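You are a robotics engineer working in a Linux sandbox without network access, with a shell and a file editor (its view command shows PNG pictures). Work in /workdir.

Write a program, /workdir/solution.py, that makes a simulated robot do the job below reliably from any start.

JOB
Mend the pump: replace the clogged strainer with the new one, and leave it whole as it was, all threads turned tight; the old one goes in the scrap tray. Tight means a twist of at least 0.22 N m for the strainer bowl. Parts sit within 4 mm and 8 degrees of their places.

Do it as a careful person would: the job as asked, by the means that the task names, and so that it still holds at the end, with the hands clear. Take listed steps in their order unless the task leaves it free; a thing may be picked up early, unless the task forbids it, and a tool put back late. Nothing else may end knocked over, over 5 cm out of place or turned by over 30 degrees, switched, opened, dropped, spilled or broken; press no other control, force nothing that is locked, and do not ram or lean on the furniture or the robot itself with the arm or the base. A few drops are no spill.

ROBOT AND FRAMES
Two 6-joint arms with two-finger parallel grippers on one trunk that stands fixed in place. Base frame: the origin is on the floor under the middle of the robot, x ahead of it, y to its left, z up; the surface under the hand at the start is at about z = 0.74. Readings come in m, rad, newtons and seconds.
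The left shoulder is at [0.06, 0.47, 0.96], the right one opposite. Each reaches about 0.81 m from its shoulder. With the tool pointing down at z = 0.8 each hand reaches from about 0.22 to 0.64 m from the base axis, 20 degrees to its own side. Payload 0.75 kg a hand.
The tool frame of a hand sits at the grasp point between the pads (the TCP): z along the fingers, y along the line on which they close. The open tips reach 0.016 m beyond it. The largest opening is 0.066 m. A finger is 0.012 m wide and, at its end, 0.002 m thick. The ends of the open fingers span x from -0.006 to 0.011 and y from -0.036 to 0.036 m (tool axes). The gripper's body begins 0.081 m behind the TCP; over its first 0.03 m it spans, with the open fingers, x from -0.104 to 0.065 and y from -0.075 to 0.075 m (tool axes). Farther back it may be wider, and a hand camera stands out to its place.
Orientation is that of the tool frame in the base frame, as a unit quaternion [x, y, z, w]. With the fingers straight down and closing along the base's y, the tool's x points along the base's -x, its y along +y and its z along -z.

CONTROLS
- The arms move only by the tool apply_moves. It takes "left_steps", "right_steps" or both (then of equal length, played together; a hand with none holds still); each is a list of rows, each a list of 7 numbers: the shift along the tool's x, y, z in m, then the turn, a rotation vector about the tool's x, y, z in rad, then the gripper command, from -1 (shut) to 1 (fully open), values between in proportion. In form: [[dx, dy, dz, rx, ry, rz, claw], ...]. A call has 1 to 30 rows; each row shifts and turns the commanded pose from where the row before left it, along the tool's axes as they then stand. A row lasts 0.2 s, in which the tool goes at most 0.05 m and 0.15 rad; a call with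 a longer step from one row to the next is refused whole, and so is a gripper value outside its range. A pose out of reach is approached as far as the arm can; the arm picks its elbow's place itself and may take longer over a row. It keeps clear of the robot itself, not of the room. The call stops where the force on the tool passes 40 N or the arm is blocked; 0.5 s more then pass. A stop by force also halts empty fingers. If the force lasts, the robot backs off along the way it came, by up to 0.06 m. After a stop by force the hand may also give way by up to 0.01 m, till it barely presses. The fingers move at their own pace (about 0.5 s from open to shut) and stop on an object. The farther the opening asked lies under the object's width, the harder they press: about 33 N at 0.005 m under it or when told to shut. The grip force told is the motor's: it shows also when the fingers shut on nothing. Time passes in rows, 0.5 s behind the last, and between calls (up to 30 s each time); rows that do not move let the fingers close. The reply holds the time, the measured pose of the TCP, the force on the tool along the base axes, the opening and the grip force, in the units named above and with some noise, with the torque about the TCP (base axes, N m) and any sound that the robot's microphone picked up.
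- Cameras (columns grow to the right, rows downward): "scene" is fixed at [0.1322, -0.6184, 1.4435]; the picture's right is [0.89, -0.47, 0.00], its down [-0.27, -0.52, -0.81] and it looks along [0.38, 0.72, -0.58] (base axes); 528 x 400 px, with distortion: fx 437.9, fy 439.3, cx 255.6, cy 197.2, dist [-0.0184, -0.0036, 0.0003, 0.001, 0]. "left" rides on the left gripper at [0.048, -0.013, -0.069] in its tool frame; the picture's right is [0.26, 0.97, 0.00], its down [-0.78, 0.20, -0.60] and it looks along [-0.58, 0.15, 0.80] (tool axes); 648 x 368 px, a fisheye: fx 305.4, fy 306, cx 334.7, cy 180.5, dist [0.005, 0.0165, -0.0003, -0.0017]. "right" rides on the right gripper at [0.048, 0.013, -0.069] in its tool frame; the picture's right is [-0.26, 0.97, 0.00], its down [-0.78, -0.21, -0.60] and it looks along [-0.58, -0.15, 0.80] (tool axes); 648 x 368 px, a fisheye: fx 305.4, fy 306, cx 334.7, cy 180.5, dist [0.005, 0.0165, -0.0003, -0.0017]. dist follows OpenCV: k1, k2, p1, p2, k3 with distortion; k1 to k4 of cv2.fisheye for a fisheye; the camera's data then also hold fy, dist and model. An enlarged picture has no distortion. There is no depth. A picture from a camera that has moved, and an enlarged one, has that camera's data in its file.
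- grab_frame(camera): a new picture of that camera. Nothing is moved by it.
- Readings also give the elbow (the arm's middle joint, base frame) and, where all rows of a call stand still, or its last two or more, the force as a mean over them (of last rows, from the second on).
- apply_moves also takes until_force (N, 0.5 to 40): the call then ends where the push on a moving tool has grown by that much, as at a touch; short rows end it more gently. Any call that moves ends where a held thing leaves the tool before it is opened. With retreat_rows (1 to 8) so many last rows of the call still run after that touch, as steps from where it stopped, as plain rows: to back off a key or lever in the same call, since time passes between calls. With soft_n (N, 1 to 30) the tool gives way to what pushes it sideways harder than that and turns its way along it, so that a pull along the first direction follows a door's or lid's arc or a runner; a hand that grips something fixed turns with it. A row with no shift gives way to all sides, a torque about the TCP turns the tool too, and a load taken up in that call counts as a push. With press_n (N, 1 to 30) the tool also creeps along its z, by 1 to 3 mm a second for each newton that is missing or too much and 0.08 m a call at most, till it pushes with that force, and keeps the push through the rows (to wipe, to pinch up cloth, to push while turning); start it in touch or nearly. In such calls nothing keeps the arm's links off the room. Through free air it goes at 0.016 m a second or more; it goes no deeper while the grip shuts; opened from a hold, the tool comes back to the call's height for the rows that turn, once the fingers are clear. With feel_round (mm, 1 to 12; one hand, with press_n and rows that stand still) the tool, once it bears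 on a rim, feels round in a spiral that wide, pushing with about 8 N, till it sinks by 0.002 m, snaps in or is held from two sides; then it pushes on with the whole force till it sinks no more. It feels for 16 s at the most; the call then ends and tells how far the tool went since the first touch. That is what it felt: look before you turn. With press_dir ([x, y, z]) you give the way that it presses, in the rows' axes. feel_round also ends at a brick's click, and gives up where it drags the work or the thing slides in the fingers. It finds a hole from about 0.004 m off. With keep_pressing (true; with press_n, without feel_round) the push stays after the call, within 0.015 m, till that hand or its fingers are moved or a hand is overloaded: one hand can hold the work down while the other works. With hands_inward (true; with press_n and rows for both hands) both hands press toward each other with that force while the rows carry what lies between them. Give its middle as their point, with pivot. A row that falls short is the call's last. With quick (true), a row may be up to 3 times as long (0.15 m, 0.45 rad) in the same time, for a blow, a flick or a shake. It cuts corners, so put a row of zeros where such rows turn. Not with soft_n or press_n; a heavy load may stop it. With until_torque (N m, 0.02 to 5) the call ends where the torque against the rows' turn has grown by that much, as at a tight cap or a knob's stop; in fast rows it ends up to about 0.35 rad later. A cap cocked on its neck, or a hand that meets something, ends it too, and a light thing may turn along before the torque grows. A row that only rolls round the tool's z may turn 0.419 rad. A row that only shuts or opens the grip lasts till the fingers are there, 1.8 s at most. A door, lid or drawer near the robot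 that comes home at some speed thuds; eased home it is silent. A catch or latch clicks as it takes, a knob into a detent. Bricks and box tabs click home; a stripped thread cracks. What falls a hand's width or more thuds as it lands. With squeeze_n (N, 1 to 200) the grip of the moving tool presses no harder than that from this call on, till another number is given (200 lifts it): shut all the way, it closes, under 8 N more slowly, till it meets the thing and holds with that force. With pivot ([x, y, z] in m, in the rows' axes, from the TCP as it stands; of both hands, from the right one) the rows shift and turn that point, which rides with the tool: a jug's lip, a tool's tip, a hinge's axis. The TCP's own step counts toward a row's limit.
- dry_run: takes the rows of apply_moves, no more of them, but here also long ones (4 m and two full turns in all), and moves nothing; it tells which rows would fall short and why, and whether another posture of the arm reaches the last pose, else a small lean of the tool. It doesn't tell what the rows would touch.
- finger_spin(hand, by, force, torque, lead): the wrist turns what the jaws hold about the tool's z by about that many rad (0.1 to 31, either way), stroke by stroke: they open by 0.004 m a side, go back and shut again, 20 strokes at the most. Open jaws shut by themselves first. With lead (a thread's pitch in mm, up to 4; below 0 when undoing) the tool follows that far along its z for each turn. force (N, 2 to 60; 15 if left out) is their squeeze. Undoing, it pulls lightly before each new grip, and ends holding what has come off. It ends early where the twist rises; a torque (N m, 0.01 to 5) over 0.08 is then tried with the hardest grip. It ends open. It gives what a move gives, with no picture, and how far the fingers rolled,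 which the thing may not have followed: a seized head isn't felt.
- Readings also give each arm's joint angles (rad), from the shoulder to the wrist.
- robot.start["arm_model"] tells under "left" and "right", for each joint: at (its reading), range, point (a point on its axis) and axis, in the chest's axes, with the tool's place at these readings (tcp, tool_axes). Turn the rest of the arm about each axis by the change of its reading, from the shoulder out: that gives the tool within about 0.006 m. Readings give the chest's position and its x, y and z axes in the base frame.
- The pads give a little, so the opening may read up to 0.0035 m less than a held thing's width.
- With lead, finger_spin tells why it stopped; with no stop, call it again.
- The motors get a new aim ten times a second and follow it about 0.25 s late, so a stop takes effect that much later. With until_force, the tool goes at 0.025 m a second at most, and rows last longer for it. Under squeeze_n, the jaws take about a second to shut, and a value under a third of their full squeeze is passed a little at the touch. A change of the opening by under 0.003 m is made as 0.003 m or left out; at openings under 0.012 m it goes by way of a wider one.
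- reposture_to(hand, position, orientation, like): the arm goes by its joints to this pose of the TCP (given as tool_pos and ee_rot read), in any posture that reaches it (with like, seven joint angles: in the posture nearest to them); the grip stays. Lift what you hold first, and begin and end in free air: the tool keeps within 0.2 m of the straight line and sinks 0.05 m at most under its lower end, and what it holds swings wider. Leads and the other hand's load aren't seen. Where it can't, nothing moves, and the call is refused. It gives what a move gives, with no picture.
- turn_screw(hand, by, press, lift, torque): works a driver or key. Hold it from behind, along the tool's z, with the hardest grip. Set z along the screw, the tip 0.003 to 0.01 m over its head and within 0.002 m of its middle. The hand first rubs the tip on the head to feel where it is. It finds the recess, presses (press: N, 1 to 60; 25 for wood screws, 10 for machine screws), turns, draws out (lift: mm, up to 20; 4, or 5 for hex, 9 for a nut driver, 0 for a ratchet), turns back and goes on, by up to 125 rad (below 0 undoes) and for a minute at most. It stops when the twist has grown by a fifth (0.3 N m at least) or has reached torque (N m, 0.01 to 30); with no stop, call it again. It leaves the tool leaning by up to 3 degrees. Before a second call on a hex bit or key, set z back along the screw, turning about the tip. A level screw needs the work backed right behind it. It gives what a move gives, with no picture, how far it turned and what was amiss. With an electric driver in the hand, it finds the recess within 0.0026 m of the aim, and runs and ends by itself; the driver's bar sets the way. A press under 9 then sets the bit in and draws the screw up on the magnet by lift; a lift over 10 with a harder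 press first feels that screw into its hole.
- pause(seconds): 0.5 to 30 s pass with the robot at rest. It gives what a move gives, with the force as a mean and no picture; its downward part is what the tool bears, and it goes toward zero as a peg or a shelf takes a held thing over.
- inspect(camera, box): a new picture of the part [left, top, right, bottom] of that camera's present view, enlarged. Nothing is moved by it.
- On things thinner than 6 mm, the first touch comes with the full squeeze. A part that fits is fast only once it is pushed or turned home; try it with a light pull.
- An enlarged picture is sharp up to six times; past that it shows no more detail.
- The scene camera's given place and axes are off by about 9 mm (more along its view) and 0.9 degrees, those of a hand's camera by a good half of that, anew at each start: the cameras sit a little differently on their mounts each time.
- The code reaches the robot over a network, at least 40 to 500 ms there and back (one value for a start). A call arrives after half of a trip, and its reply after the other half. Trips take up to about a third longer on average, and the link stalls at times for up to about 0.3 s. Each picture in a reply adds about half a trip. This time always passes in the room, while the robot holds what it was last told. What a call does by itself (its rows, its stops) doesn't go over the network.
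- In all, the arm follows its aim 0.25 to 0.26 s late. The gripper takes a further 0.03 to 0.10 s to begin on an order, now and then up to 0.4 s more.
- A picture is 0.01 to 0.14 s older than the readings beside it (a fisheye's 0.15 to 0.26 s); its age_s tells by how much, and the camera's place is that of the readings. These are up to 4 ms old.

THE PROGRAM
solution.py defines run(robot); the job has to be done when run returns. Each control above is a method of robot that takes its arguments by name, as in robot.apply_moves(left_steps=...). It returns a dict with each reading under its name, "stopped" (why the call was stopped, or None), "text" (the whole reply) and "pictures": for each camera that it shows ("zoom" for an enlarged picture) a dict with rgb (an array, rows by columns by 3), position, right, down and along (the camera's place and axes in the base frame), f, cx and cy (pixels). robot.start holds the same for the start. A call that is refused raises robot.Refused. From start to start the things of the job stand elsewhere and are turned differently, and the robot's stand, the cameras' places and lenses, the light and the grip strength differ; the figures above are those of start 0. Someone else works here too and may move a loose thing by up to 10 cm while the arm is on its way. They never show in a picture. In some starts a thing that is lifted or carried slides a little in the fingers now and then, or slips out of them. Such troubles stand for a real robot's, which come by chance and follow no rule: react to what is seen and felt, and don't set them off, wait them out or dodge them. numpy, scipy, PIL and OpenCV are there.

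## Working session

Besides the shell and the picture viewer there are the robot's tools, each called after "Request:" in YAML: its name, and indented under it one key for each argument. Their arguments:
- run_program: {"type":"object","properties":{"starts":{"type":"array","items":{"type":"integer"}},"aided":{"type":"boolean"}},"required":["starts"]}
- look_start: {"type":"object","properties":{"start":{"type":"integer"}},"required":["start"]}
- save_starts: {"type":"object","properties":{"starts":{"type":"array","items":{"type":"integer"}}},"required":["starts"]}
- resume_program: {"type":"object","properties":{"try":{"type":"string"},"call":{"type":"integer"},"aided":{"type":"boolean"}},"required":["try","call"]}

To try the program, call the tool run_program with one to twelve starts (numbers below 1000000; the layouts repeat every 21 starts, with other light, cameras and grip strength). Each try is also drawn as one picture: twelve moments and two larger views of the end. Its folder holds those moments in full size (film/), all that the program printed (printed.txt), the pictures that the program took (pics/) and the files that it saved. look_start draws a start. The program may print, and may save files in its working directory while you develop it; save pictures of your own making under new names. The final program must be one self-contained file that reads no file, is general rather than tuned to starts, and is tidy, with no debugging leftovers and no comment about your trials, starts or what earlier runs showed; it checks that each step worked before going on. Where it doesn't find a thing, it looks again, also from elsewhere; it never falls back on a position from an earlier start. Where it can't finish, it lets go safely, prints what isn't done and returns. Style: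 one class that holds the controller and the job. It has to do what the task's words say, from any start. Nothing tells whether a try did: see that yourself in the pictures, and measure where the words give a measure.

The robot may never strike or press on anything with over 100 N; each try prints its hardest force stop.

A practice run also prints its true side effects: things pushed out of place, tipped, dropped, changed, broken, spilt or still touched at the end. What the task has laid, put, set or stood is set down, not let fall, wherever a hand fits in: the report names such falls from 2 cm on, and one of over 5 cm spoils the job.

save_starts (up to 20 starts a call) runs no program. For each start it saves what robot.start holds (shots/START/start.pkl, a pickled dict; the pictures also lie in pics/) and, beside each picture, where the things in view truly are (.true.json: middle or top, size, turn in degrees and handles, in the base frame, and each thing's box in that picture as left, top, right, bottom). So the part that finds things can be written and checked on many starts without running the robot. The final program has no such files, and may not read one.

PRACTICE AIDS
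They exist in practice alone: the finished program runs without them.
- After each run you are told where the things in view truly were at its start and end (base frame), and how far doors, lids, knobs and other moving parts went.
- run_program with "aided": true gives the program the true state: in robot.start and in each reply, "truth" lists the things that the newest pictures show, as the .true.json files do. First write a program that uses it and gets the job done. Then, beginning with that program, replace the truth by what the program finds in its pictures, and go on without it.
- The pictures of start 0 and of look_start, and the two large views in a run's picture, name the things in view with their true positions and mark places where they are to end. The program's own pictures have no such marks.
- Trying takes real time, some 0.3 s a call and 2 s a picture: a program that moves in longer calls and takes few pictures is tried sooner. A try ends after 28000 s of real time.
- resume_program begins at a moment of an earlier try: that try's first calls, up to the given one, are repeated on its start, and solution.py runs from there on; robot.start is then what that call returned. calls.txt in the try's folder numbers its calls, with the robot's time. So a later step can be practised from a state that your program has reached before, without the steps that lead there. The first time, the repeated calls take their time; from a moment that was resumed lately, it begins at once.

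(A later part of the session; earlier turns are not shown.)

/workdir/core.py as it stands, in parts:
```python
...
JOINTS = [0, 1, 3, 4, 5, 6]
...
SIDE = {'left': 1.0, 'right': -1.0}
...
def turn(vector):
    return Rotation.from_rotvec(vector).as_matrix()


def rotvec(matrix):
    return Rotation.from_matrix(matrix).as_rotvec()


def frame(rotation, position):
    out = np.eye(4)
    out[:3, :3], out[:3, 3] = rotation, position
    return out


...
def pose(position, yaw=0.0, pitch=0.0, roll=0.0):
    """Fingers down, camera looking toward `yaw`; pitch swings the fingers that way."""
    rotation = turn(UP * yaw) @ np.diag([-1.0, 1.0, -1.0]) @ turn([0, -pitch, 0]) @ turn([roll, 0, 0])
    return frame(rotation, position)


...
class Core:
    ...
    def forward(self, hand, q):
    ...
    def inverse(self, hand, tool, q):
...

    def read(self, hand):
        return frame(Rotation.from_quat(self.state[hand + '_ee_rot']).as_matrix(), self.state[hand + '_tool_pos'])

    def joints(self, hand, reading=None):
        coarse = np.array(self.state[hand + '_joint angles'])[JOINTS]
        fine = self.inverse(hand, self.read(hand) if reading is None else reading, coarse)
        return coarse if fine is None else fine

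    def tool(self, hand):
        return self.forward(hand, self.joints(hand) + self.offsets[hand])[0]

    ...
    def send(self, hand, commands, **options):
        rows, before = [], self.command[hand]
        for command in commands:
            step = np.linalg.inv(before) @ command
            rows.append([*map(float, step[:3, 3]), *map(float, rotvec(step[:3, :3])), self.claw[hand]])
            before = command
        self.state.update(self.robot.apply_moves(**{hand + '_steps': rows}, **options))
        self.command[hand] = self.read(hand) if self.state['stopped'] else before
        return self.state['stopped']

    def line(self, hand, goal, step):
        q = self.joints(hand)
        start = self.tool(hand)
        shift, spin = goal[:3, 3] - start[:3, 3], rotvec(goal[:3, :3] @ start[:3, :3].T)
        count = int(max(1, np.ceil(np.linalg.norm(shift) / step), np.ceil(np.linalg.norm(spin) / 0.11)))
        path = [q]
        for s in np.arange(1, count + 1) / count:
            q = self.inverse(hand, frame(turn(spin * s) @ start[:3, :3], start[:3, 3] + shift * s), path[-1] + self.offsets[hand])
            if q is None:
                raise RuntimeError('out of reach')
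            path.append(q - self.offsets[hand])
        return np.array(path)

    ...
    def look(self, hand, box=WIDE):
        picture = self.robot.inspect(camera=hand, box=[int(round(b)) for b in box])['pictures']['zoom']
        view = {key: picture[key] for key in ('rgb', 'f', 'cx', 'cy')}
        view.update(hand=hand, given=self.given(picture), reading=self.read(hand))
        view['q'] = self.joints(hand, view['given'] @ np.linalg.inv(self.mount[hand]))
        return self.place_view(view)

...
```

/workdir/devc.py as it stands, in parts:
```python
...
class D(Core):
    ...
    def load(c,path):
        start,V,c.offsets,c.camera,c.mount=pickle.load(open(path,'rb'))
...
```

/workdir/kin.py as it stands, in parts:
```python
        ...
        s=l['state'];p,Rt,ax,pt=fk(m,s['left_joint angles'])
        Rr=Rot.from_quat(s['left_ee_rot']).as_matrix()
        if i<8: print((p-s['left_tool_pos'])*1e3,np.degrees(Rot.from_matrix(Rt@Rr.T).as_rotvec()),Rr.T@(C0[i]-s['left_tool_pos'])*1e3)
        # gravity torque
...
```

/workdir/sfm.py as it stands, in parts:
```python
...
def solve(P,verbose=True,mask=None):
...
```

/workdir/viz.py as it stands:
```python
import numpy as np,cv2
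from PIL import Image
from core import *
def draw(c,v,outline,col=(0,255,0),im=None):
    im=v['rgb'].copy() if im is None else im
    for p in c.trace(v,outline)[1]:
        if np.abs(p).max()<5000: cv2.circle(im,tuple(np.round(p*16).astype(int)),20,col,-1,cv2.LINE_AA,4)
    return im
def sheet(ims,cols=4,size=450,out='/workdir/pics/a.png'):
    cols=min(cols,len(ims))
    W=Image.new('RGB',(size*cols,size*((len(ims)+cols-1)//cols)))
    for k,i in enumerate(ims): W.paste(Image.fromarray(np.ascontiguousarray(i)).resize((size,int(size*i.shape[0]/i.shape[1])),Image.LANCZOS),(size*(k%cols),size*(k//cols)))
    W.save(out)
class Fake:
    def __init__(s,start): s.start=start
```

View /workdir/pics/a.png

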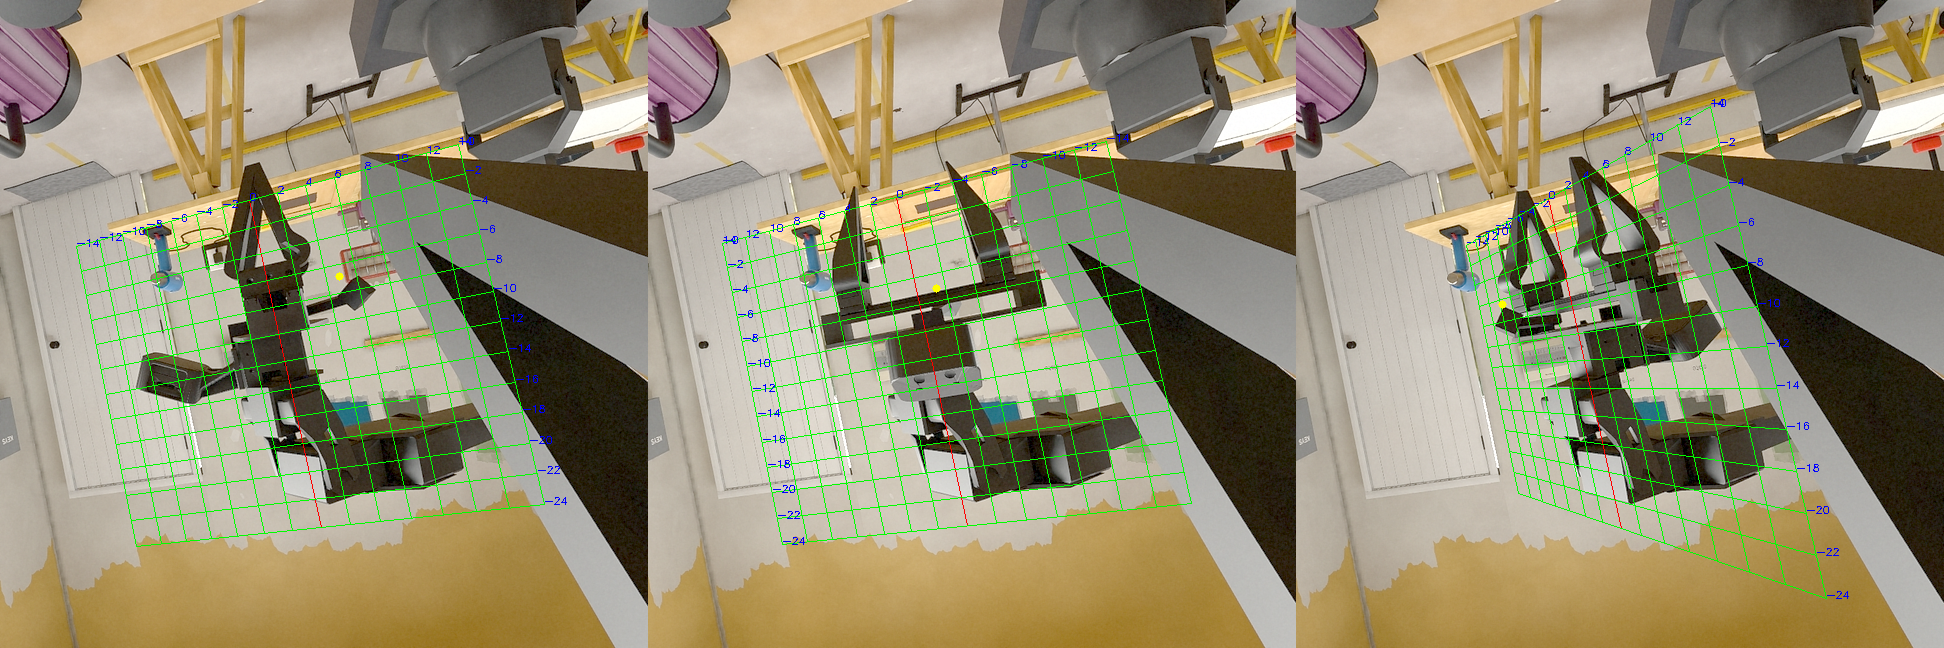

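```bash
cd /workdir; cat > sc.py <<'E'
import numpy as np,cv2
def scatter(pts,w=310,h=250,title=''):
    im=np.full((h,w,3),255,np.uint8)
    if not pts: return im
    a=np.array([p[:2] for p in pts],float);lo=a.min(0);hi=a.max(0);pad=(hi-lo)*0.06+1e-6;lo=lo-pad;hi=hi+pad
    P=lambda x,y:(int((x-lo[0])/(hi[0]-lo[0])*w),int(h-(y-lo[1])/(hi[1]-lo[1])*h))
    for k in (0,1):
        st=10**np.floor(np.log10((hi[k]-lo[k])/1.5));st=st*(0.5 if (hi[k]-lo[k])/st<4 else 2 if (hi[k]-lo[k])/st>10 else 1)
        for t in np.arange(np.ceil(lo[k]/st),hi[k]/st)*st:
            p,q=(P(t,lo[1]),P(t,hi[1])) if k==0 else (P(lo[0],t),P(hi[0],t))
            cv2.line(im,p,q,(120,120,120) if abs(t)<1e-9 else (225,225,225));cv2.putText(im,f'{t:.3g}',(p[0]+1,p[1]-2),0,0.35,(0,0,0))
    for p in pts: cv2.circle(im,P(*p[:2]),p[3] if len(p)>3 else 2,p[2],p[4] if len(p)>4 else -1)
    cv2.putText(im,title,(w//2-20,12),0,0.45,(0,100,0));cv2.rectangle(im,(0,0),(w-1,h-1),(0,0,0))
    return im
def grid(rows,out='/workdir/pics/a.png'): cv2.imwrite(out,np.vstack([np.hstack(r) for r in rows])[...,::-1])
E
cat > fr.py <<'E'
from viz import *
from sc import *
import pickle
A=[[[] for j in range(6)] for i in range(4)]
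for si,s in enumerate([1,3,4]):
    start,rec=pickle.load(open(f'runs/015_start{s}/rec.pkl','rb'));c=Core(Fake(start))
    for h,i,path,got,late in rec:
        J=c.forward(h,path[-1])[1];e=(got-path[-1])*1e3;d=(path[-1]-path[-2])*1e3;tot=(path[-1]-path[0])*1e3
        for j in range(6):
            col=((255,0,0) if h=='left' else (255,150,0)) if tot[j]>25 and d[j]>0 else ((0,0,255) if h=='left' else (0,190,190)) if tot[j]<-25 and d[j]<0 else (190,190,190)
            x=J[2,j] if j in(1,2,3,4) else -J[2,1]
            A[si][j].append((x,e[j],col,3,1 if i else -1))
            if i==1: A[3][j].append((e[j],(late-got)[j]*1e3,(0,0,0)))
grid([[scatter(p) for p in r] for r in A])
E
python3 fr.py
```

```text
(no output)
```

View /workdir/pics/a.png

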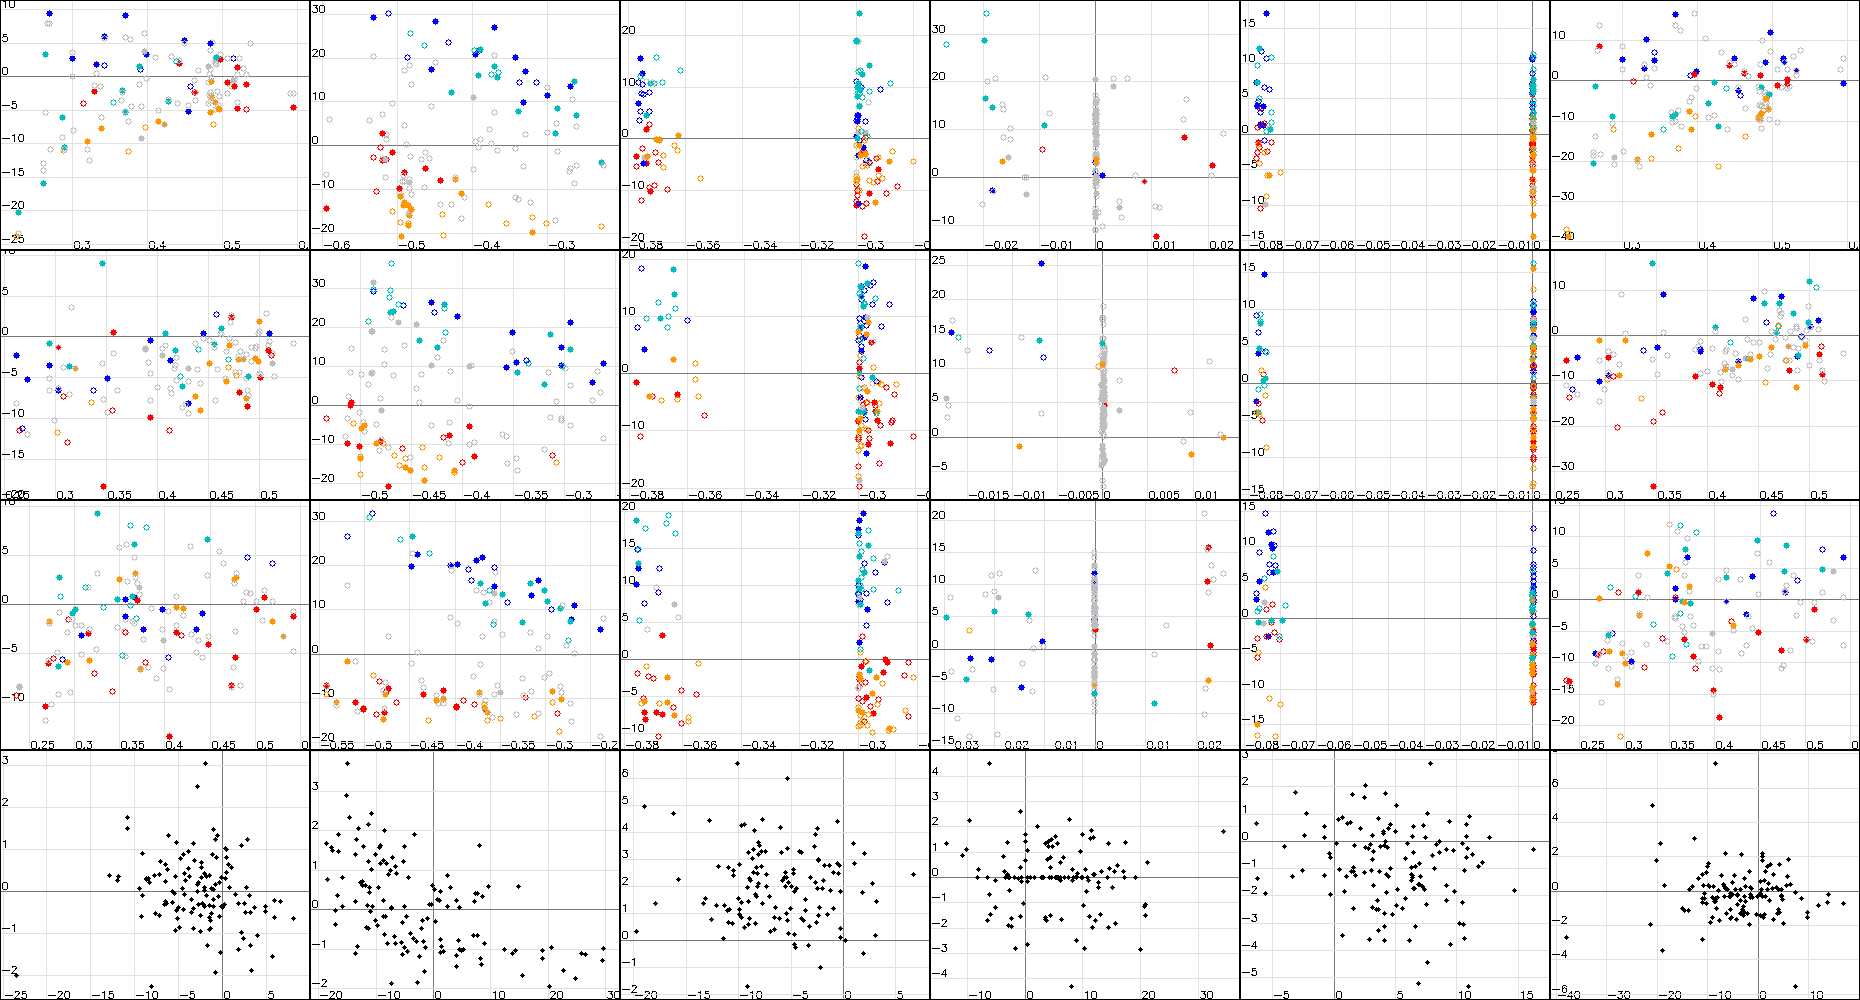

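```bash
cd /workdir; cat > fr2.py <<'E'
from viz import *
from sc import *
import pickle
np.set_printoptions(precision=2,suppress=True,linewidth=200)
rows=[]
for si,s in enumerate([1,3,4]):
    start,rec=pickle.load(open(f'runs/015_start{s}/rec.pkl','rb'));c=Core(Fake(start))
    for hand in SIDE:
        R=[r for r in rec if r[0]==hand];p0=c.read(hand)[:3,3]
        X=[];Y=[];W=[]
        for h,i,path,got,late in R:
            T,J=c.forward(h,path[-1]);d=(path[-1]-path[-2])*1e3;tot=(path[-1]-path[0])*1e3
            r=T[:3,3]-p0;S=np.eye(6);S[:3,3:]=-np.array([[0,-r[2],r[1]],[r[2],0,-r[0]],[-r[1],r[0],0]])
            B=np.linalg.solve(J,S);way=np.clip(tot/np.array([8,40,20,8,12,8]),-1,1)
            load=-J[2,1]-0.4
            F=np.zeros((6,4));F[1,0]=1;F[1,1]=load;F[1,2]=load*way[1];F[2,3]=1
            X.append(np.c_[B,np.diag(way),F]);Y.append((got-path[-1])*1e3)
        X=np.array(X);Y=np.array(Y)
        x=np.linalg.lstsq(X.reshape(-1,16),Y.ravel(),rcond=None)[0];res=Y-X@x
        print(s,hand,'A',x[:6],'fr',x[6:12],x[12:],'res',res.std(0),'raw',Y.std(0))
        rows.append([scatter([(k,res[k,j],[(255,0,0),(0,150,0),(0,0,255)][R[k][1]]) for k in range(len(R))],h=170) for j in range(6)])
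grid(rows)
E
python3 fr2.py
```

```text
1 left A [ -2.14   0.77   5.59 -11.03 -11.94   2.7 ] fr [ -3.4  -16.57  -6.12  -2.16  -3.19  -2.75] [16.02 16.81  9.66  3.43] res [2.1  6.45 5.65 2.52 4.21 3.62] raw [ 3.62 12.09  8.27  6.08  5.37  4.89]
1 right A [-1.45 -1.37  8.19 17.05 -4.29  4.38] fr [ -2.82 -18.13  -7.57  -2.2   -4.14  -2.53] [ 14.12  53.81 -40.9    4.15] res [2.56 4.71 4.19 2.71 4.26 3.88] raw [ 5.64 13.29  8.57  6.22  6.02  7.91]
3 left A [ -0.05   0.99   7.51 -14.84  -9.38  -0.6 ] fr [ -2.48 -16.35  -7.82  -2.39  -3.72  -4.01] [14.36 39.79 -9.96  6.27] res [2.79 4.96 6.26 2.95 4.42 4.32] raw [ 4.11 12.24  9.67  5.93  5.61  6.88]
3 right A [ -0.05  -0.89   8.08  17.5  -10.61  -3.  ] fr [ -2.49 -18.5   -6.34  -2.8   -3.22  -3.79] [ 14.2   52.34 -28.63  10.63] res [2.52 5.24 6.35 2.78 5.46 4.62] raw [ 3.35 15.78  9.37  5.43  6.51  5.84]
4 left A [ -1.15   1.39   7.15 -12.1  -12.7   -0.35] fr [ -3.3  -16.93  -7.57  -2.53  -4.77  -3.83] [ 18.5   38.01 -19.92   4.39] res [1.77 4.46 3.85 3.04 4.06 3.26] raw [ 3.81 13.2   8.15  7.34  6.36  6.42]
4 right A [ -1.38  -0.96   8.06  16.87 -14.8    1.22] fr [ -2.72 -16.1   -8.76  -1.27  -4.17  -2.72] [ 18.77  53.77 -33.95   5.57] res [3.05 5.85 4.32 3.96 4.19 4.9 ] raw [ 4.24 12.72  9.82  6.8   5.97  7.1 ]
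```

View /workdir/pics/a.png

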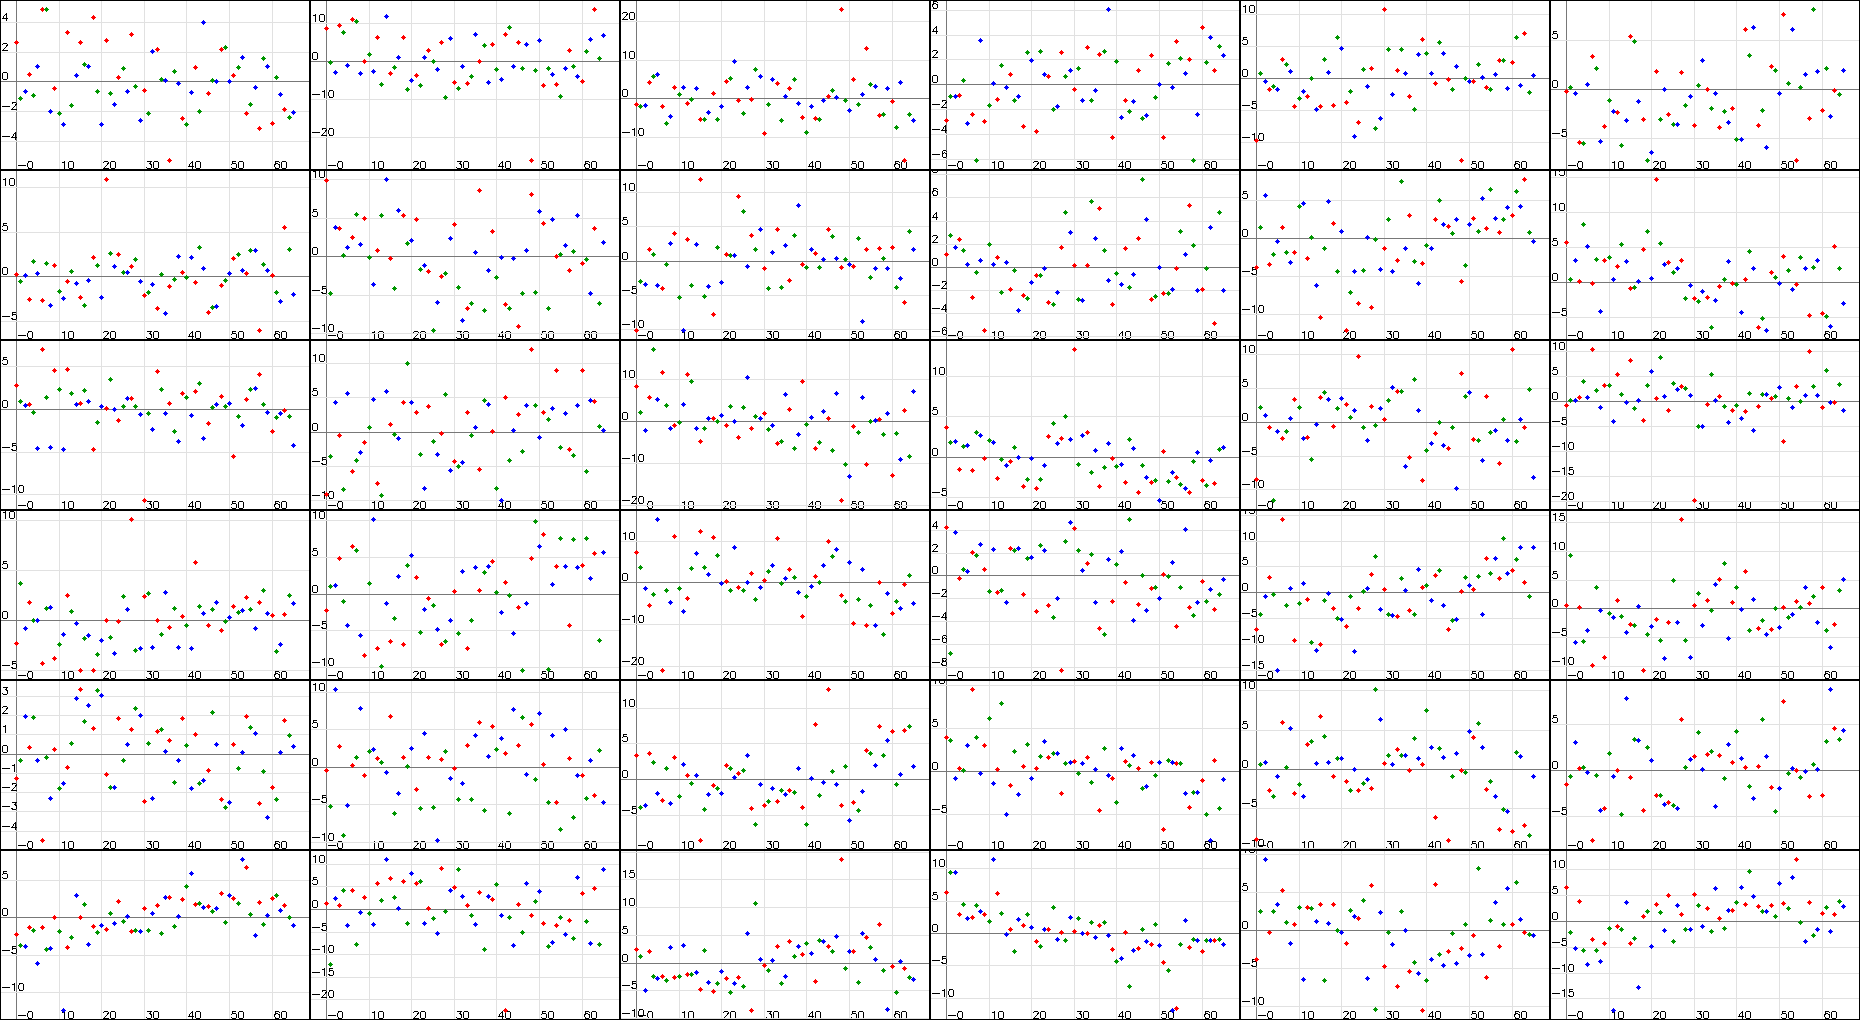

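```bash
cd /workdir; cat > solution.py <<'E'
import sys,pickle
sys.path.insert(0,'/workdir')
from core import *
np.set_printoptions(precision=2,suppress=True,linewidth=200)
def run(robot):
    c=Core(robot);h='left';c.lead[h][:]=0
    print(robot.start['left_ee_rot'],robot.start['left_tool_pos'])
    def show(tag,g):
        t=c.read(h);print(tag,c.state['time_s'],(t[:3,3]-g[:3,3])*1e3,rotvec(t[:3,:3]@g[:3,:3].T)*1e3,'dq',(c.joints(h)-c.inverse(h,g,c.joints(h)))*1e3,c.state['stopped'])
    def go(g,step=0.03):
        a=c.command[h];sh=g[:3,3]-a[:3,3];sp=rotvec(g[:3,:3]@a[:3,:3].T);n=int(max(1,np.linalg.norm(sh)/step+1,np.linalg.norm(sp)/0.11+1))
        cm=[frame(turn(sp*s)@a[:3,:3],a[:3,3]+sh*s) for s in np.arange(1,n+1)/n]+[g,g]
        for i in range(0,len(cm),30): c.send(h,cm[i:i+30])
    g=pose([0.38,0.2,1.0],-0.7);far=pose([0.28,0.3,1.1],0.7)
    for k in range(10): go(far);go(g);show('loop',g)
    for k in range(4): c.send(h,[g]*30);show('hold',g)
    for k in range(5): c.state.update(robot.apply_moves(left_steps=[[0.00004,0,0,0,0,0.0004,1]]*30));show('tiny',g)
    for k in range(3):
        rep=robot.reposture_to(hand=h,position=list(map(float,g[:3,3])),orientation=list(map(float,Rotation.from_matrix(g[:3,:3]).as_quat())),like=c.state[h+'_joint angles']);c.state.update(rep)
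        if k==0: print(rep['text'][:300])
        show('reposture',g);c.command[h]=g
        c.send(h,[g]*5);show('hold',g)
        for i in range(2): go(far);go(g);show('loop',g)
    robot.apply_moves(left_steps=[[0,0,0,0,0,0,1]])
E
```

```text
(no output)
```

Request:
run_program:
  starts: [4]
  aided: true

```text
start 4: the program ran to its end; ended at 196 s after 48 calls; force stops 0; side effects: none; picture: runs/016_start4/film.png
truly, at the start (base frame, m): new strainer middle [0.289, -0.045, 0.775], turned 31.0 degrees; sealing disc middle [0.42, 0.1, 0.885], turned -90.0 degrees; strainer bowl middle [0.42, 0.1, 0.86], turned -90.0 degrees; clogged strainer middle [0.42, 0.1, 0.844], turned -90.0 degrees; scrap top [0.5, -0.256, 0.744], turned -89.0 degrees; paint feed pump middle [0.497, 0.215, 0.835], turned -90.0 degrees; scrap tray middle [0.5, -0.256, 0.755], turned -89.0 degrees
truly, at the end (base frame, m): new strainer middle [0.289, -0.045, 0.775], turned 31.0 degrees; sealing disc middle [0.42, 0.1, 0.885], turned -90.0 degrees; strainer bowl middle [0.42, 0.1, 0.86], turned -90.0 degrees; clogged strainer middle [0.42, 0.1, 0.844], turned -90.0 degrees; scrap top [0.5, -0.256, 0.744], turned -89.0 degrees; paint feed pump middle [0.497, 0.215, 0.835], turned -90.0 degrees; scrap tray middle [0.5, -0.256, 0.755], turned -89.0 degrees
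.8  2.6] [-3.76  1.37  4.  ] dq [ -2.77 -15.1   12.44   3.79   1.29   0.72] None
loop 76.8 [-2.3  2.2  2.3] [-3.07  3.25  8.44] dq [ -2.61 -11.4    8.27   4.49   3.62   5.23] None
hold 83.7 [-1.4  1.1  2.8] [-6.32  0.18  4.  ] dq [-2.22 -9.9   4.5   4.99  1.46  1.11] None
hold 90.6 [-1.2  0.5  2.8] [-7.01 -1.7   4.  ] dq [-1.1  -9.35  3.73  4.3  -0.21  2.32] None
hold 97.5 [-1.   0.1  2.5] [-6.32  0.18  4.  ] dq [-1.   -6.57  0.85  4.99  1.78  2.33] None
hold 104.4 [-0.7 -0.2  1.9] [-6.32  0.18  4.  ] dq [-0.92 -4.88  0.49  4.99  0.45  2.41] None
tiny 111.3 [-0.5 -0.5  1.4] [-7.01 -1.7  -4.2 ] dq [-0.35 -4.74  1.97  4.31 -3.04 -5.15] None
tiny 118.2 [-0.4 -0.6  0.9] [ -7.01  -1.7  -17.54] dq [ -0.34  -4.02   2.65   4.34  -4.41 -18.48] None
tiny 125.1 [-0.4 -0.7  0.8] [ -7.   -1.7 -27.6] dq [ -0.17  -3.74   2.59   4.36  -4.6  -28.37] None
tiny 132.0 [-0.4 -0.7  0.5] [ -6.32   0.18 -40.95] dq [ -0.5   -2.32   1.59   5.05  -3.11 -42.15] None
tiny 138.9 [-0.5 -0.7  0.2] [ -4.44  -0.51 -47.27] dq [  0.55  -1.99   2.14   3.14  -3.33 -47.15] None
time_s: 140.0
left_tool_pos: [0.3799, 0.2007, 0.9984]
left_ee_rot: [0.345, 0.938, 0.001, -0.001]
left_contact_force: [-1.7, 1.3, 1.7]
left_wrist_torque: [-0.14, -0.1, 0.0]
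left_opening: 0.066
left_grasp_force: 0.0
left_joint angles: [0.702, 0.215, 0.0, 1.497, -0.002, 1.433, -0.003]
left_elbow: [0.15
reposture 140.0 [-0.1  0.7 -1.6] [ 2.57  1.19 -4.89] dq [-0.55  0.7   4.4  -1.21 -2.54 -5.28] None
hold 141.9 [-0.3  0.9 -2.1] [ 5.13  2.39 -4.2 ] dq [-0.04  1.71  4.67 -2.42 -1.25 -3.9 ] None
loop 149.7 [-2.7  3.4 -5.5] [13.68 14.16  8.44] dq [-1.46  1.61 16.39 -1.28  1.65  7.16] None
loop 157.5 [-2.6  3.2 -4.8] [14.87 11.59  6.56] dq [-0.01  1.14 14.69 -3.86  2.64  7.1 ] None
reposture 158.5 [-2.4  3.  -4.7] [14.87 11.59  6.56] dq [ 0.05  2.03 13.09 -3.86  3.34  7.15] None
hold 160.4 [-2.3  2.6 -4.6] [12.31 10.4   6.56] dq [ 0.06  1.38 13.64 -2.66  0.88  7.  ] None
loop 168.2 [-2.6  3.4 -5.3] [13.69 14.17  4.  ] dq [-1.59  1.77 15.5  -1.33  2.39  2.6 ] None
loop 176.0 [-2.7  3.1 -5.1] [11.81 14.86  5.88] dq [-1.79  1.6  15.05  0.58  2.32  4.  ] None
reposture 177.2 [-2.5  2.8 -4.9] [11.81 14.86  5.88] dq [-1.55  2.65 12.89  0.59  3.43  4.24] None
hold 179.1 [-2.5  2.6 -4.6] [11.13 12.98  5.88] dq [-0.86  1.67 13.24 -0.1   2.18  5.04] None
loop 186.9 [-2.6  3.6 -5.1] [14.88 11.6   8.44] dq [-0.75  0.44 16.69 -3.85  1.35  8.24] None
loop 194.7 [-1.9  2.4 -5. ] [13.01 12.29  5.88] dq [-0.52  4.31 10.88 -1.98  2.6   5.64] None
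```

```bash
cd /workdir; head -16 runs/016_start4/printed.txt
```

```text
[0.0, 1.0, 0.005, -0.003] [0.3169, 0.1589, 1.0654]
loop 6.5 [-1.8  1.9  2.8] [-4.95  3.94  8.44] dq [ -3.73 -10.14   4.84   6.38   5.11   3.87] None
loop 14.3 [-2.1  2.9  2.7] [-4.95  3.93  6.56] dq [ -5.11 -13.02   9.21   6.37   3.65   0.6 ] None
loop 22.1 [-1.7  2.4  2.4] [-3.76  1.37  6.56] dq [ -3.58 -11.58   8.19   3.79   2.02   2.47] None
loop 29.9 [-1.8  2.4  2.5] [-2.39  5.13  8.44] dq [-4.08 -9.37  4.77  5.18  6.98  3.68] None
loop 37.8 [-1.9  2.2  2.4] [-4.26  5.82  4.  ] dq [-4.46 -9.6   5.43  7.06  5.88 -1.39] None
loop 45.5 [-1.6  1.9  3. ] [-4.95  3.94  4.  ] dq [-4.04 -9.71  3.56  6.38  5.98 -0.88] None
loop 53.3 [-2.1  2.   2.6] [-4.95  3.94  5.88] dq [ -3.46 -11.04   6.77   6.38   4.09   1.58] None
loop 61.2 [-2.4  2.3  1.6] [-0.51  4.44  8.44] dq [-2.07 -9.83  8.43  3.29  4.46  5.93] None
loop 69.0 [-2.7  2.8  2.6] [-3.76  1.37  4.  ] dq [ -2.77 -15.1   12.44   3.79   1.29   0.72] None
loop 76.8 [-2.3  2.2  2.3] [-3.07  3.25  8.44] dq [ -2.61 -11.4    8.27   4.49   3.62   5.23] None
hold 83.7 [-1.4  1.1  2.8] [-6.32  0.18  4.  ] dq [-2.22 -9.9   4.5   4.99  1.46  1.11] None
hold 90.6 [-1.2  0.5  2.8] [-7.01 -1.7   4.  ] dq [-1.1  -9.35  3.73  4.3  -0.21  2.32] None
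hold 97.5 [-1.   0.1  2.5] [-6.32  0.18  4.  ] dq [-1.   -6.57  0.85  4.99  1.78  2.33] None
hold 104.4 [-0.7 -0.2  1.9] [-6.32  0.18  4.  ] dq [-0.92 -4.88  0.49  4.99  0.45  2.41] None
tiny 111.3 [-0.5 -0.5  1.4] [-7.01 -1.7  -4.2 ] dq [-0.35 -4.74  1.97  4.31 -3.04 -5.15] None
```

```bash
cd /workdir; python3 - <<'E'
from viz import *
import pickle
np.set_printoptions(precision=2,suppress=True,linewidth=200)
rec=pickle.load(open('runs/010_start4/rec.pkl','rb'))
d=np.array([r[2]-r[3] for r in rec])*1e3
print(d.mean(0),d.std(0))
print(np.array([r[3] for r in rec[44:66]])*1e3)
import json
print(json.load(open('runs/014_start4/pics/'+sorted(f for f in __import__('os').listdir('runs/014_start4/pics') if 'zoom.json' in f)[0])))
start=pickle.load(open('cal4.pkl','rb'))[0];print(start['arm_model']['left'])
for s in range(0,20,3):
    st=pickle.load(open(f'shots/{s}/start.pkl','rb'));c=Core(Fake(st))
    for h in SIDE:
        T=c.forward(h,np.array(st[h+'_joint angles'])[JOINTS])[0];R=c.read(h);print(s,h,(T[:3,3]-R[:3,3])*1e3,rotvec(T[:3,:3]@R[:3,:3].T)*1e3,st['chest position'])
E
```

```text
[-0.06  0.56 -1.19  0.02  0.47  0.04] [0.55 0.94 1.39 1.03 1.3  1.06]
[[ -0.43   2.42   2.17   1.67   1.61  -4.27]
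 [ -0.43  -4.58   1.17   1.67   3.61  -4.27]
 [ -0.43 -15.58  -0.83   1.67   3.61  -4.27]
 [ -0.43 -16.58   4.17   1.67  -3.39  -4.27]
 [ -0.43 -16.58   7.17   1.67  -7.39  -4.27]
 [ -0.43 -16.58   7.17   1.67  -2.39  -4.27]
 [ -0.43 -16.58   7.17   4.67  -2.39  -4.27]
 [ -0.43 -16.58   7.17   3.67  -2.39  -4.27]
 [ -0.43 -15.58   7.17   3.67  -2.39  -4.27]
 [ -0.43  -2.58   7.17  -0.33  -0.39  -4.27]
 [ -0.43  -1.58   9.17   1.67  -5.39  -4.27]
 [ -0.43  11.42   9.17   1.67  -5.39  -4.27]
 [ -0.43  11.42   1.17   1.67   3.61  -4.27]
 [ -0.43  11.42   1.17   1.67   3.61  -4.27]
 [ -0.43  11.42  11.17   1.67  -3.39  -4.27]
 [ -0.43   9.42  18.17   1.67  -3.39  -4.27]
 [ -0.43   9.42  18.17   1.67  -3.39  -4.27]
 [ -0.43   9.42  18.17   3.67  -2.39  -4.27]
 [ -0.43   9.42  20.17   1.67   1.61  -4.27]
 [ -0.43   9.42  20.17   1.67   1.61  -4.27]
 [ -0.43   9.42  20.17   1.67   1.61  -4.27]
 [ -0.43   9.42  14.17   1.67   4.61  -4.27]]
{'position': [0.3112, -0.1816, 1.1263], 'right': [-0.953, 0.2573, 0.1598], 'down': [0.1619, -0.0133, 0.9868], 'along': [0.256, 0.9662, -0.0291], 'f': 538.0, 'cx': 151.7, 'cy': 314.5, 'age_s': 0.164}
{'at': [0.88104, 0.15882, 0.0, 1.35054, -0.00052, 1.64427, 0.87947], 'range': [[-3.05433, 3.05433], [-1.81514, 1.22173], [0.0, 0.0], [0.03491, 3.10669], [-3.05433, 3.05433], [-1.8326, 2.19911], [-3.05433, 3.05433]], 'point': [[0.06, 0.47, -0.048], [0.06, 0.47, 0.0], [0.06, 0.47, 0.0], [0.1276, 0.388, 0.2868], [0.2546, 0.234, 0.2991], [0.3182, 0.157, 0.3052], [0.3174, 0.1581, 0.2005]], 'axis': [[0.0, 0.0, -1.0], [0.7714, 0.6363, 0.0], [0.0, 0.0, 0.0], [0.7714, 0.6363, 0.0], [-0.6351, 0.77, -0.0614], [0.7714, 0.6364, 0.0005], [0.0073, -0.0097, 0.9999]], 'slides': [False, False, False, False, False, False, False], 'tcp': [0.3168, 0.159, 0.1055], 'tool_axes':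 [[-1.0, 0.0008, 0.0065], [0.0009, 1.0, 0.0097], [-0.0065, 0.0097, -0.9999]]}
0 left [0.34 0.1  0.25] [-0.2  -0.12 -0.19] [-0.0, -0.0001, 0.9601]
0 right [-0.19 -0.3   0.05] [-1.68  0.01 -0.96] [-0.0, -0.0001, 0.9601]
3 left [-0.01  0.05  0.04] [0.65 1.59 0.52] [-0.0001, -0.0001, 0.9601]
3 right [ 0.18 -0.32  0.23] [ 1.02  0.48 -1.71] [-0.0001, -0.0001, 0.9601]
6 left [-0.14  0.17  0.19] [ 1.94 -0.05  0.79] [-0.0001, -0.0001, 0.9601]
6 right [-0.19 -0.16  0.34] [ 0.07  0.12 -1.59] [-0.0001, -0.0001, 0.9601]
9 left [ 0.25  0.23 -0.09] [-0.56 -0.88  0.91] [-0.0, 0.0002, 0.9599]
9 right [-0.26  0.46 -0.33] [-0.86  0.01 -0.74] [-0.0, 0.0002, 0.9599]
12 left [-0.16  0.39 -0.13] [-0.52  0.6  -1.21] [0.0, 0.0001, 0.9599]
12 right [-0.22  0.18  0.29] [ 0.33 -0.8   1.44] [0.0, 0.0001, 0.9599]
15 left [-0.02  0.09 -0.62] [ 2.98  0.53 -1.19] [0.0001, 0.0, 0.9599]
15 right [-0.64  0.27 -0.53] [0.1  1.17 1.52] [0.0001, 0.0, 0.9599]
18 left [-0.49 -0.2  -0.59] [ 2.38  1.91 -1.16] [-0.0001, -0.0, 0.9601]
18 right [ 0.53 -0.25  0.2 ] [ 0.84 -0.99 -2.18] [-0.0001, -0.0, 0.9601]
```

```bash
cd /workdir; python3 - <<'E'
s=open('core.py').read()
a=s.index("    def joints(self");b=s.index("    def tool(self")
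s=s[:a]+'''    def joints(self, hand):
        return np.array(self.state[hand + '_joint angles'])[JOINTS]

'''+s[b:]
a=s.index("    def read(self");b=s.index("    def joints(self")
s=s[:a]+'''    def read(self, hand):
        return self.forward(hand, self.joints(hand))[0]

'''+s[b:]
s=s.replace('''            step = np.linalg.inv(before) @ command
            rows.append([*map(float, step[:3, 3]), *map(float, rotvec(step[:3, :3])), self.claw[hand]])
            before = command
''','''            step = np.linalg.inv(before) @ command
            row = np.round(np.r_[step[:3, 3], rotvec(step[:3, :3])], 4)
            rows.append([*row.tolist(), self.claw[hand]])
            before = before @ frame(turn(row[3:]), row[:3])
''')
s=s.replace('''    def line(self''','''    def anchor(self, hand):
        """Give the arm an absolute aim, so that later relative rows start from a known pose."""
        here = self.read(hand)
        position, orientation = here[:3, 3].round(4), Rotation.from_matrix(here[:3, :3]).as_quat().round(4)
        self.state.update(self.robot.reposture_to(hand=hand, position=position.tolist(), orientation=orientation.tolist(), like=self.state[hand + '_joint angles']))
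        self.command[hand] = frame(Rotation.from_quat(orientation).as_matrix(), position)

    def line(self''')
s=s.replace("view['q'] = self.joints(hand, view['given'] @ np.linalg.inv(self.mount[hand]))","view['q'] = self.inverse(hand, view['given'] @ np.linalg.inv(self.mount[hand]), self.joints(hand))")
open('core.py','w').write(s)
E
cp runs/015_start4/solution.py solution.py; sed -i "s/    for h in SIDE:/    for h in SIDE: c.anchor(h)\n    for h in SIDE:/" solution.py; cat solution.py | head -12
```

```text
import sys,pickle
sys.path.insert(0,'/workdir')
from core import *
def run(robot):
    c=Core(robot);rec=[];rng=np.random.default_rng(int(abs(robot.start['left_tool_pos'][0])*1e4))
    for h in SIDE: c.anchor(h)
    for h in SIDE:
        s=SIDE[h];o='left' if h=='right' else 'right'
        c.move(o,pose([0.2,-0.5*s,1.1]))
        c.lead[h][:]=0
        for k in range(22):
            while 1:
```

Request:
run_program:
  starts: [1,3,4]
  aided: true

```text
start 1: the program ran to its end; ended at 460 s after 180 calls; force stops 0; side effects: none; picture: runs/017_start1/film.png
truly, at the start (base frame, m): new strainer middle [0.355, -0.013, 0.775], turned -108.0 degrees; sealing disc middle [0.42, 0.2, 0.885], turned -90.0 degrees; strainer bowl middle [0.42, 0.2, 0.86], turned -90.0 degrees; clogged strainer middle [0.42, 0.2, 0.844], turned -90.0 degrees; scrap top [0.369, -0.157, 0.744], turned -69.0 degrees; scrap tray middle [0.369, -0.157, 0.755], turned -69.0 degrees; paint feed pump middle [0.497, 0.315, 0.835], turned -90.0 degrees
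truly, at the end (base frame, m): new strainer middle [0.355, -0.013, 0.775], turned -108.0 degrees; sealing disc middle [0.42, 0.2, 0.885], turned -90.0 degrees; strainer bowl middle [0.42, 0.2, 0.86], turned -90.0 degrees; clogged strainer middle [0.42, 0.2, 0.844], turned -90.0 degrees; scrap top [0.369, -0.157, 0.744], turned -69.0 degrees; scrap tray middle [0.369, -0.157, 0.755], turned -69.0 degrees; pump leaflet middle [0.689, -0.065, 0.873], turned -90.0 degrees

start 3: the program ran to its end; ended at 471 s after 180 calls; force stops 0; side effects: none; picture: runs/017_start3/film.png
truly, at the start (base frame, m): new strainer middle [0.422, -0.003, 0.775], turned 84.0 degrees; sealing disc middle [0.42, 0.1, 0.885], turned -90.0 degrees; spring middle [0.42, 0.1, 0.903], turned -90.0 degrees; strainer bowl middle [0.42, 0.1, 0.86], turned -90.0 degrees; clogged strainer middle [0.42, 0.1, 0.844], turned -90.0 degrees; scrap top [0.463, -0.26, 0.744], turned -114.0 degrees; paint feed pump middle [0.497, 0.215, 0.835], turned -90.0 degrees; scrap tray middle [0.463, -0.26, 0.755], turned -114.0 degrees
truly, at the end (base frame, m): new strainer middle [0.422, -0.003, 0.775], turned 84.0 degrees; sealing disc middle [0.42, 0.1, 0.885], turned -90.0 degrees; spring middle [0.42, 0.1, 0.903], turned -90.0 degrees; strainer bowl middle [0.42, 0.1, 0.86], turned -90.0 degrees; clogged strainer middle [0.42, 0.1, 0.844], turned -90.0 degrees; scrap top [0.463, -0.26, 0.744], turned -114.0 degrees; paint feed pump middle [0.497, 0.215, 0.835], turned -90.0 degrees; scrap tray middle [0.463, -0.26, 0.755], turned -114.0 degrees; pump leaflet middle [0.689, -0.165, 0.873], turned -90.0 degrees

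start 4: the program ran to its end; ended at 468 s after 180 calls; force stops 0; side effects: none; picture: runs/017_start4/film.png
truly, at the start (base frame, m): new strainer middle [0.289, -0.045, 0.775], turned 31.0 degrees; sealing disc middle [0.42, 0.1, 0.885], turned -90.0 degrees; strainer bowl middle [0.42, 0.1, 0.86], turned -90.0 degrees; clogged strainer middle [0.42, 0.1, 0.844], turned -90.0 degrees; scrap top [0.5, -0.256, 0.744], turned -89.0 degrees; paint feed pump middle [0.497, 0.215, 0.835], turned -90.0 degrees; scrap tray middle [0.5, -0.256, 0.755], turned -89.0 degrees
truly, at the end (base frame, m): new strainer middle [0.289, -0.045, 0.775], turned 31.0 degrees; sealing disc middle [0.42, 0.1, 0.885], turned -90.0 degrees; strainer bowl middle [0.42, 0.1, 0.86], turned -90.0 degrees; clogged strainer middle [0.42, 0.1, 0.844], turned -90.0 degrees; scrap top [0.5, -0.256, 0.744], turned -89.0 degrees; scrap tray middle [0.5, -0.256, 0.755], turned -89.0 degrees; pump leaflet middle [0.689, -0.165, 0.873], turned -90.0 degrees
```

```bash
cd /workdir; sed -i 's/015_/017_/' fr.py fr2.py; python3 fr2.py; python3 fr.py
```

```text
1 left A [-0.28 -0.28  0.82 -0.26 -0.24  1.09] fr [ -3.15 -19.57  -5.93  -2.57  -3.06  -3.66] [11.43 49.06 51.34  6.13] res [1.83 7.13 6.6  2.12 4.73 3.35] raw [ 3.33 12.21  8.59  2.77  5.61  4.7 ]
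1 right A [-0.34 -0.33 -0.06 -1.97  2.18 -1.1 ] fr [ -2.72 -16.82  -7.82  -1.88  -3.99  -3.24] [14.36 48.02 10.1   4.01] res [2.19 6.1  4.78 1.98 4.7  3.34] raw [ 3.17 13.01  9.13  2.17  6.35  4.48]
3 left A [-0.3  -0.09  0.25  1.61  1.04 -0.82] fr [ -2.12 -17.17  -7.22  -2.93  -2.88  -4.22] [13.39 51.72 14.85  5.5 ] res [2.91 6.26 6.12 2.13 4.65 3.55] raw [ 3.45 12.95  9.23  2.5   5.46  5.22]
3 right A [ 0.25  0.04  0.86  2.08 -1.36  0.24] fr [ -2.92 -20.47  -5.96  -2.12  -2.14  -3.88] [12.12 64.96 12.32 10.5 ] res [2.2  6.68 4.93 2.29 4.04 4.02] raw [ 3.24 16.47  7.63  2.56  4.55  5.36]
4 left A [-0.26  0.15  0.58  1.26  2.07 -0.11] fr [ -2.98 -17.6   -7.    -1.82  -3.58  -3.33] [13.49 40.82  4.12  6.83] res [1.79 5.83 3.64 2.41 4.09 3.53] raw [ 3.06 13.45  7.52  3.04  5.38  4.65]
4 right A [-0.38 -0.24  0.02 -1.51  2.47  1.72] fr [ -2.31 -16.15  -8.94  -1.82  -3.59  -3.57] [ 14.8   54.4  -19.16   5.6 ] res [1.47 6.75 3.86 2.15 3.59 3.49] raw [ 2.37 13.21  9.63  2.78  5.15  5.12]
```

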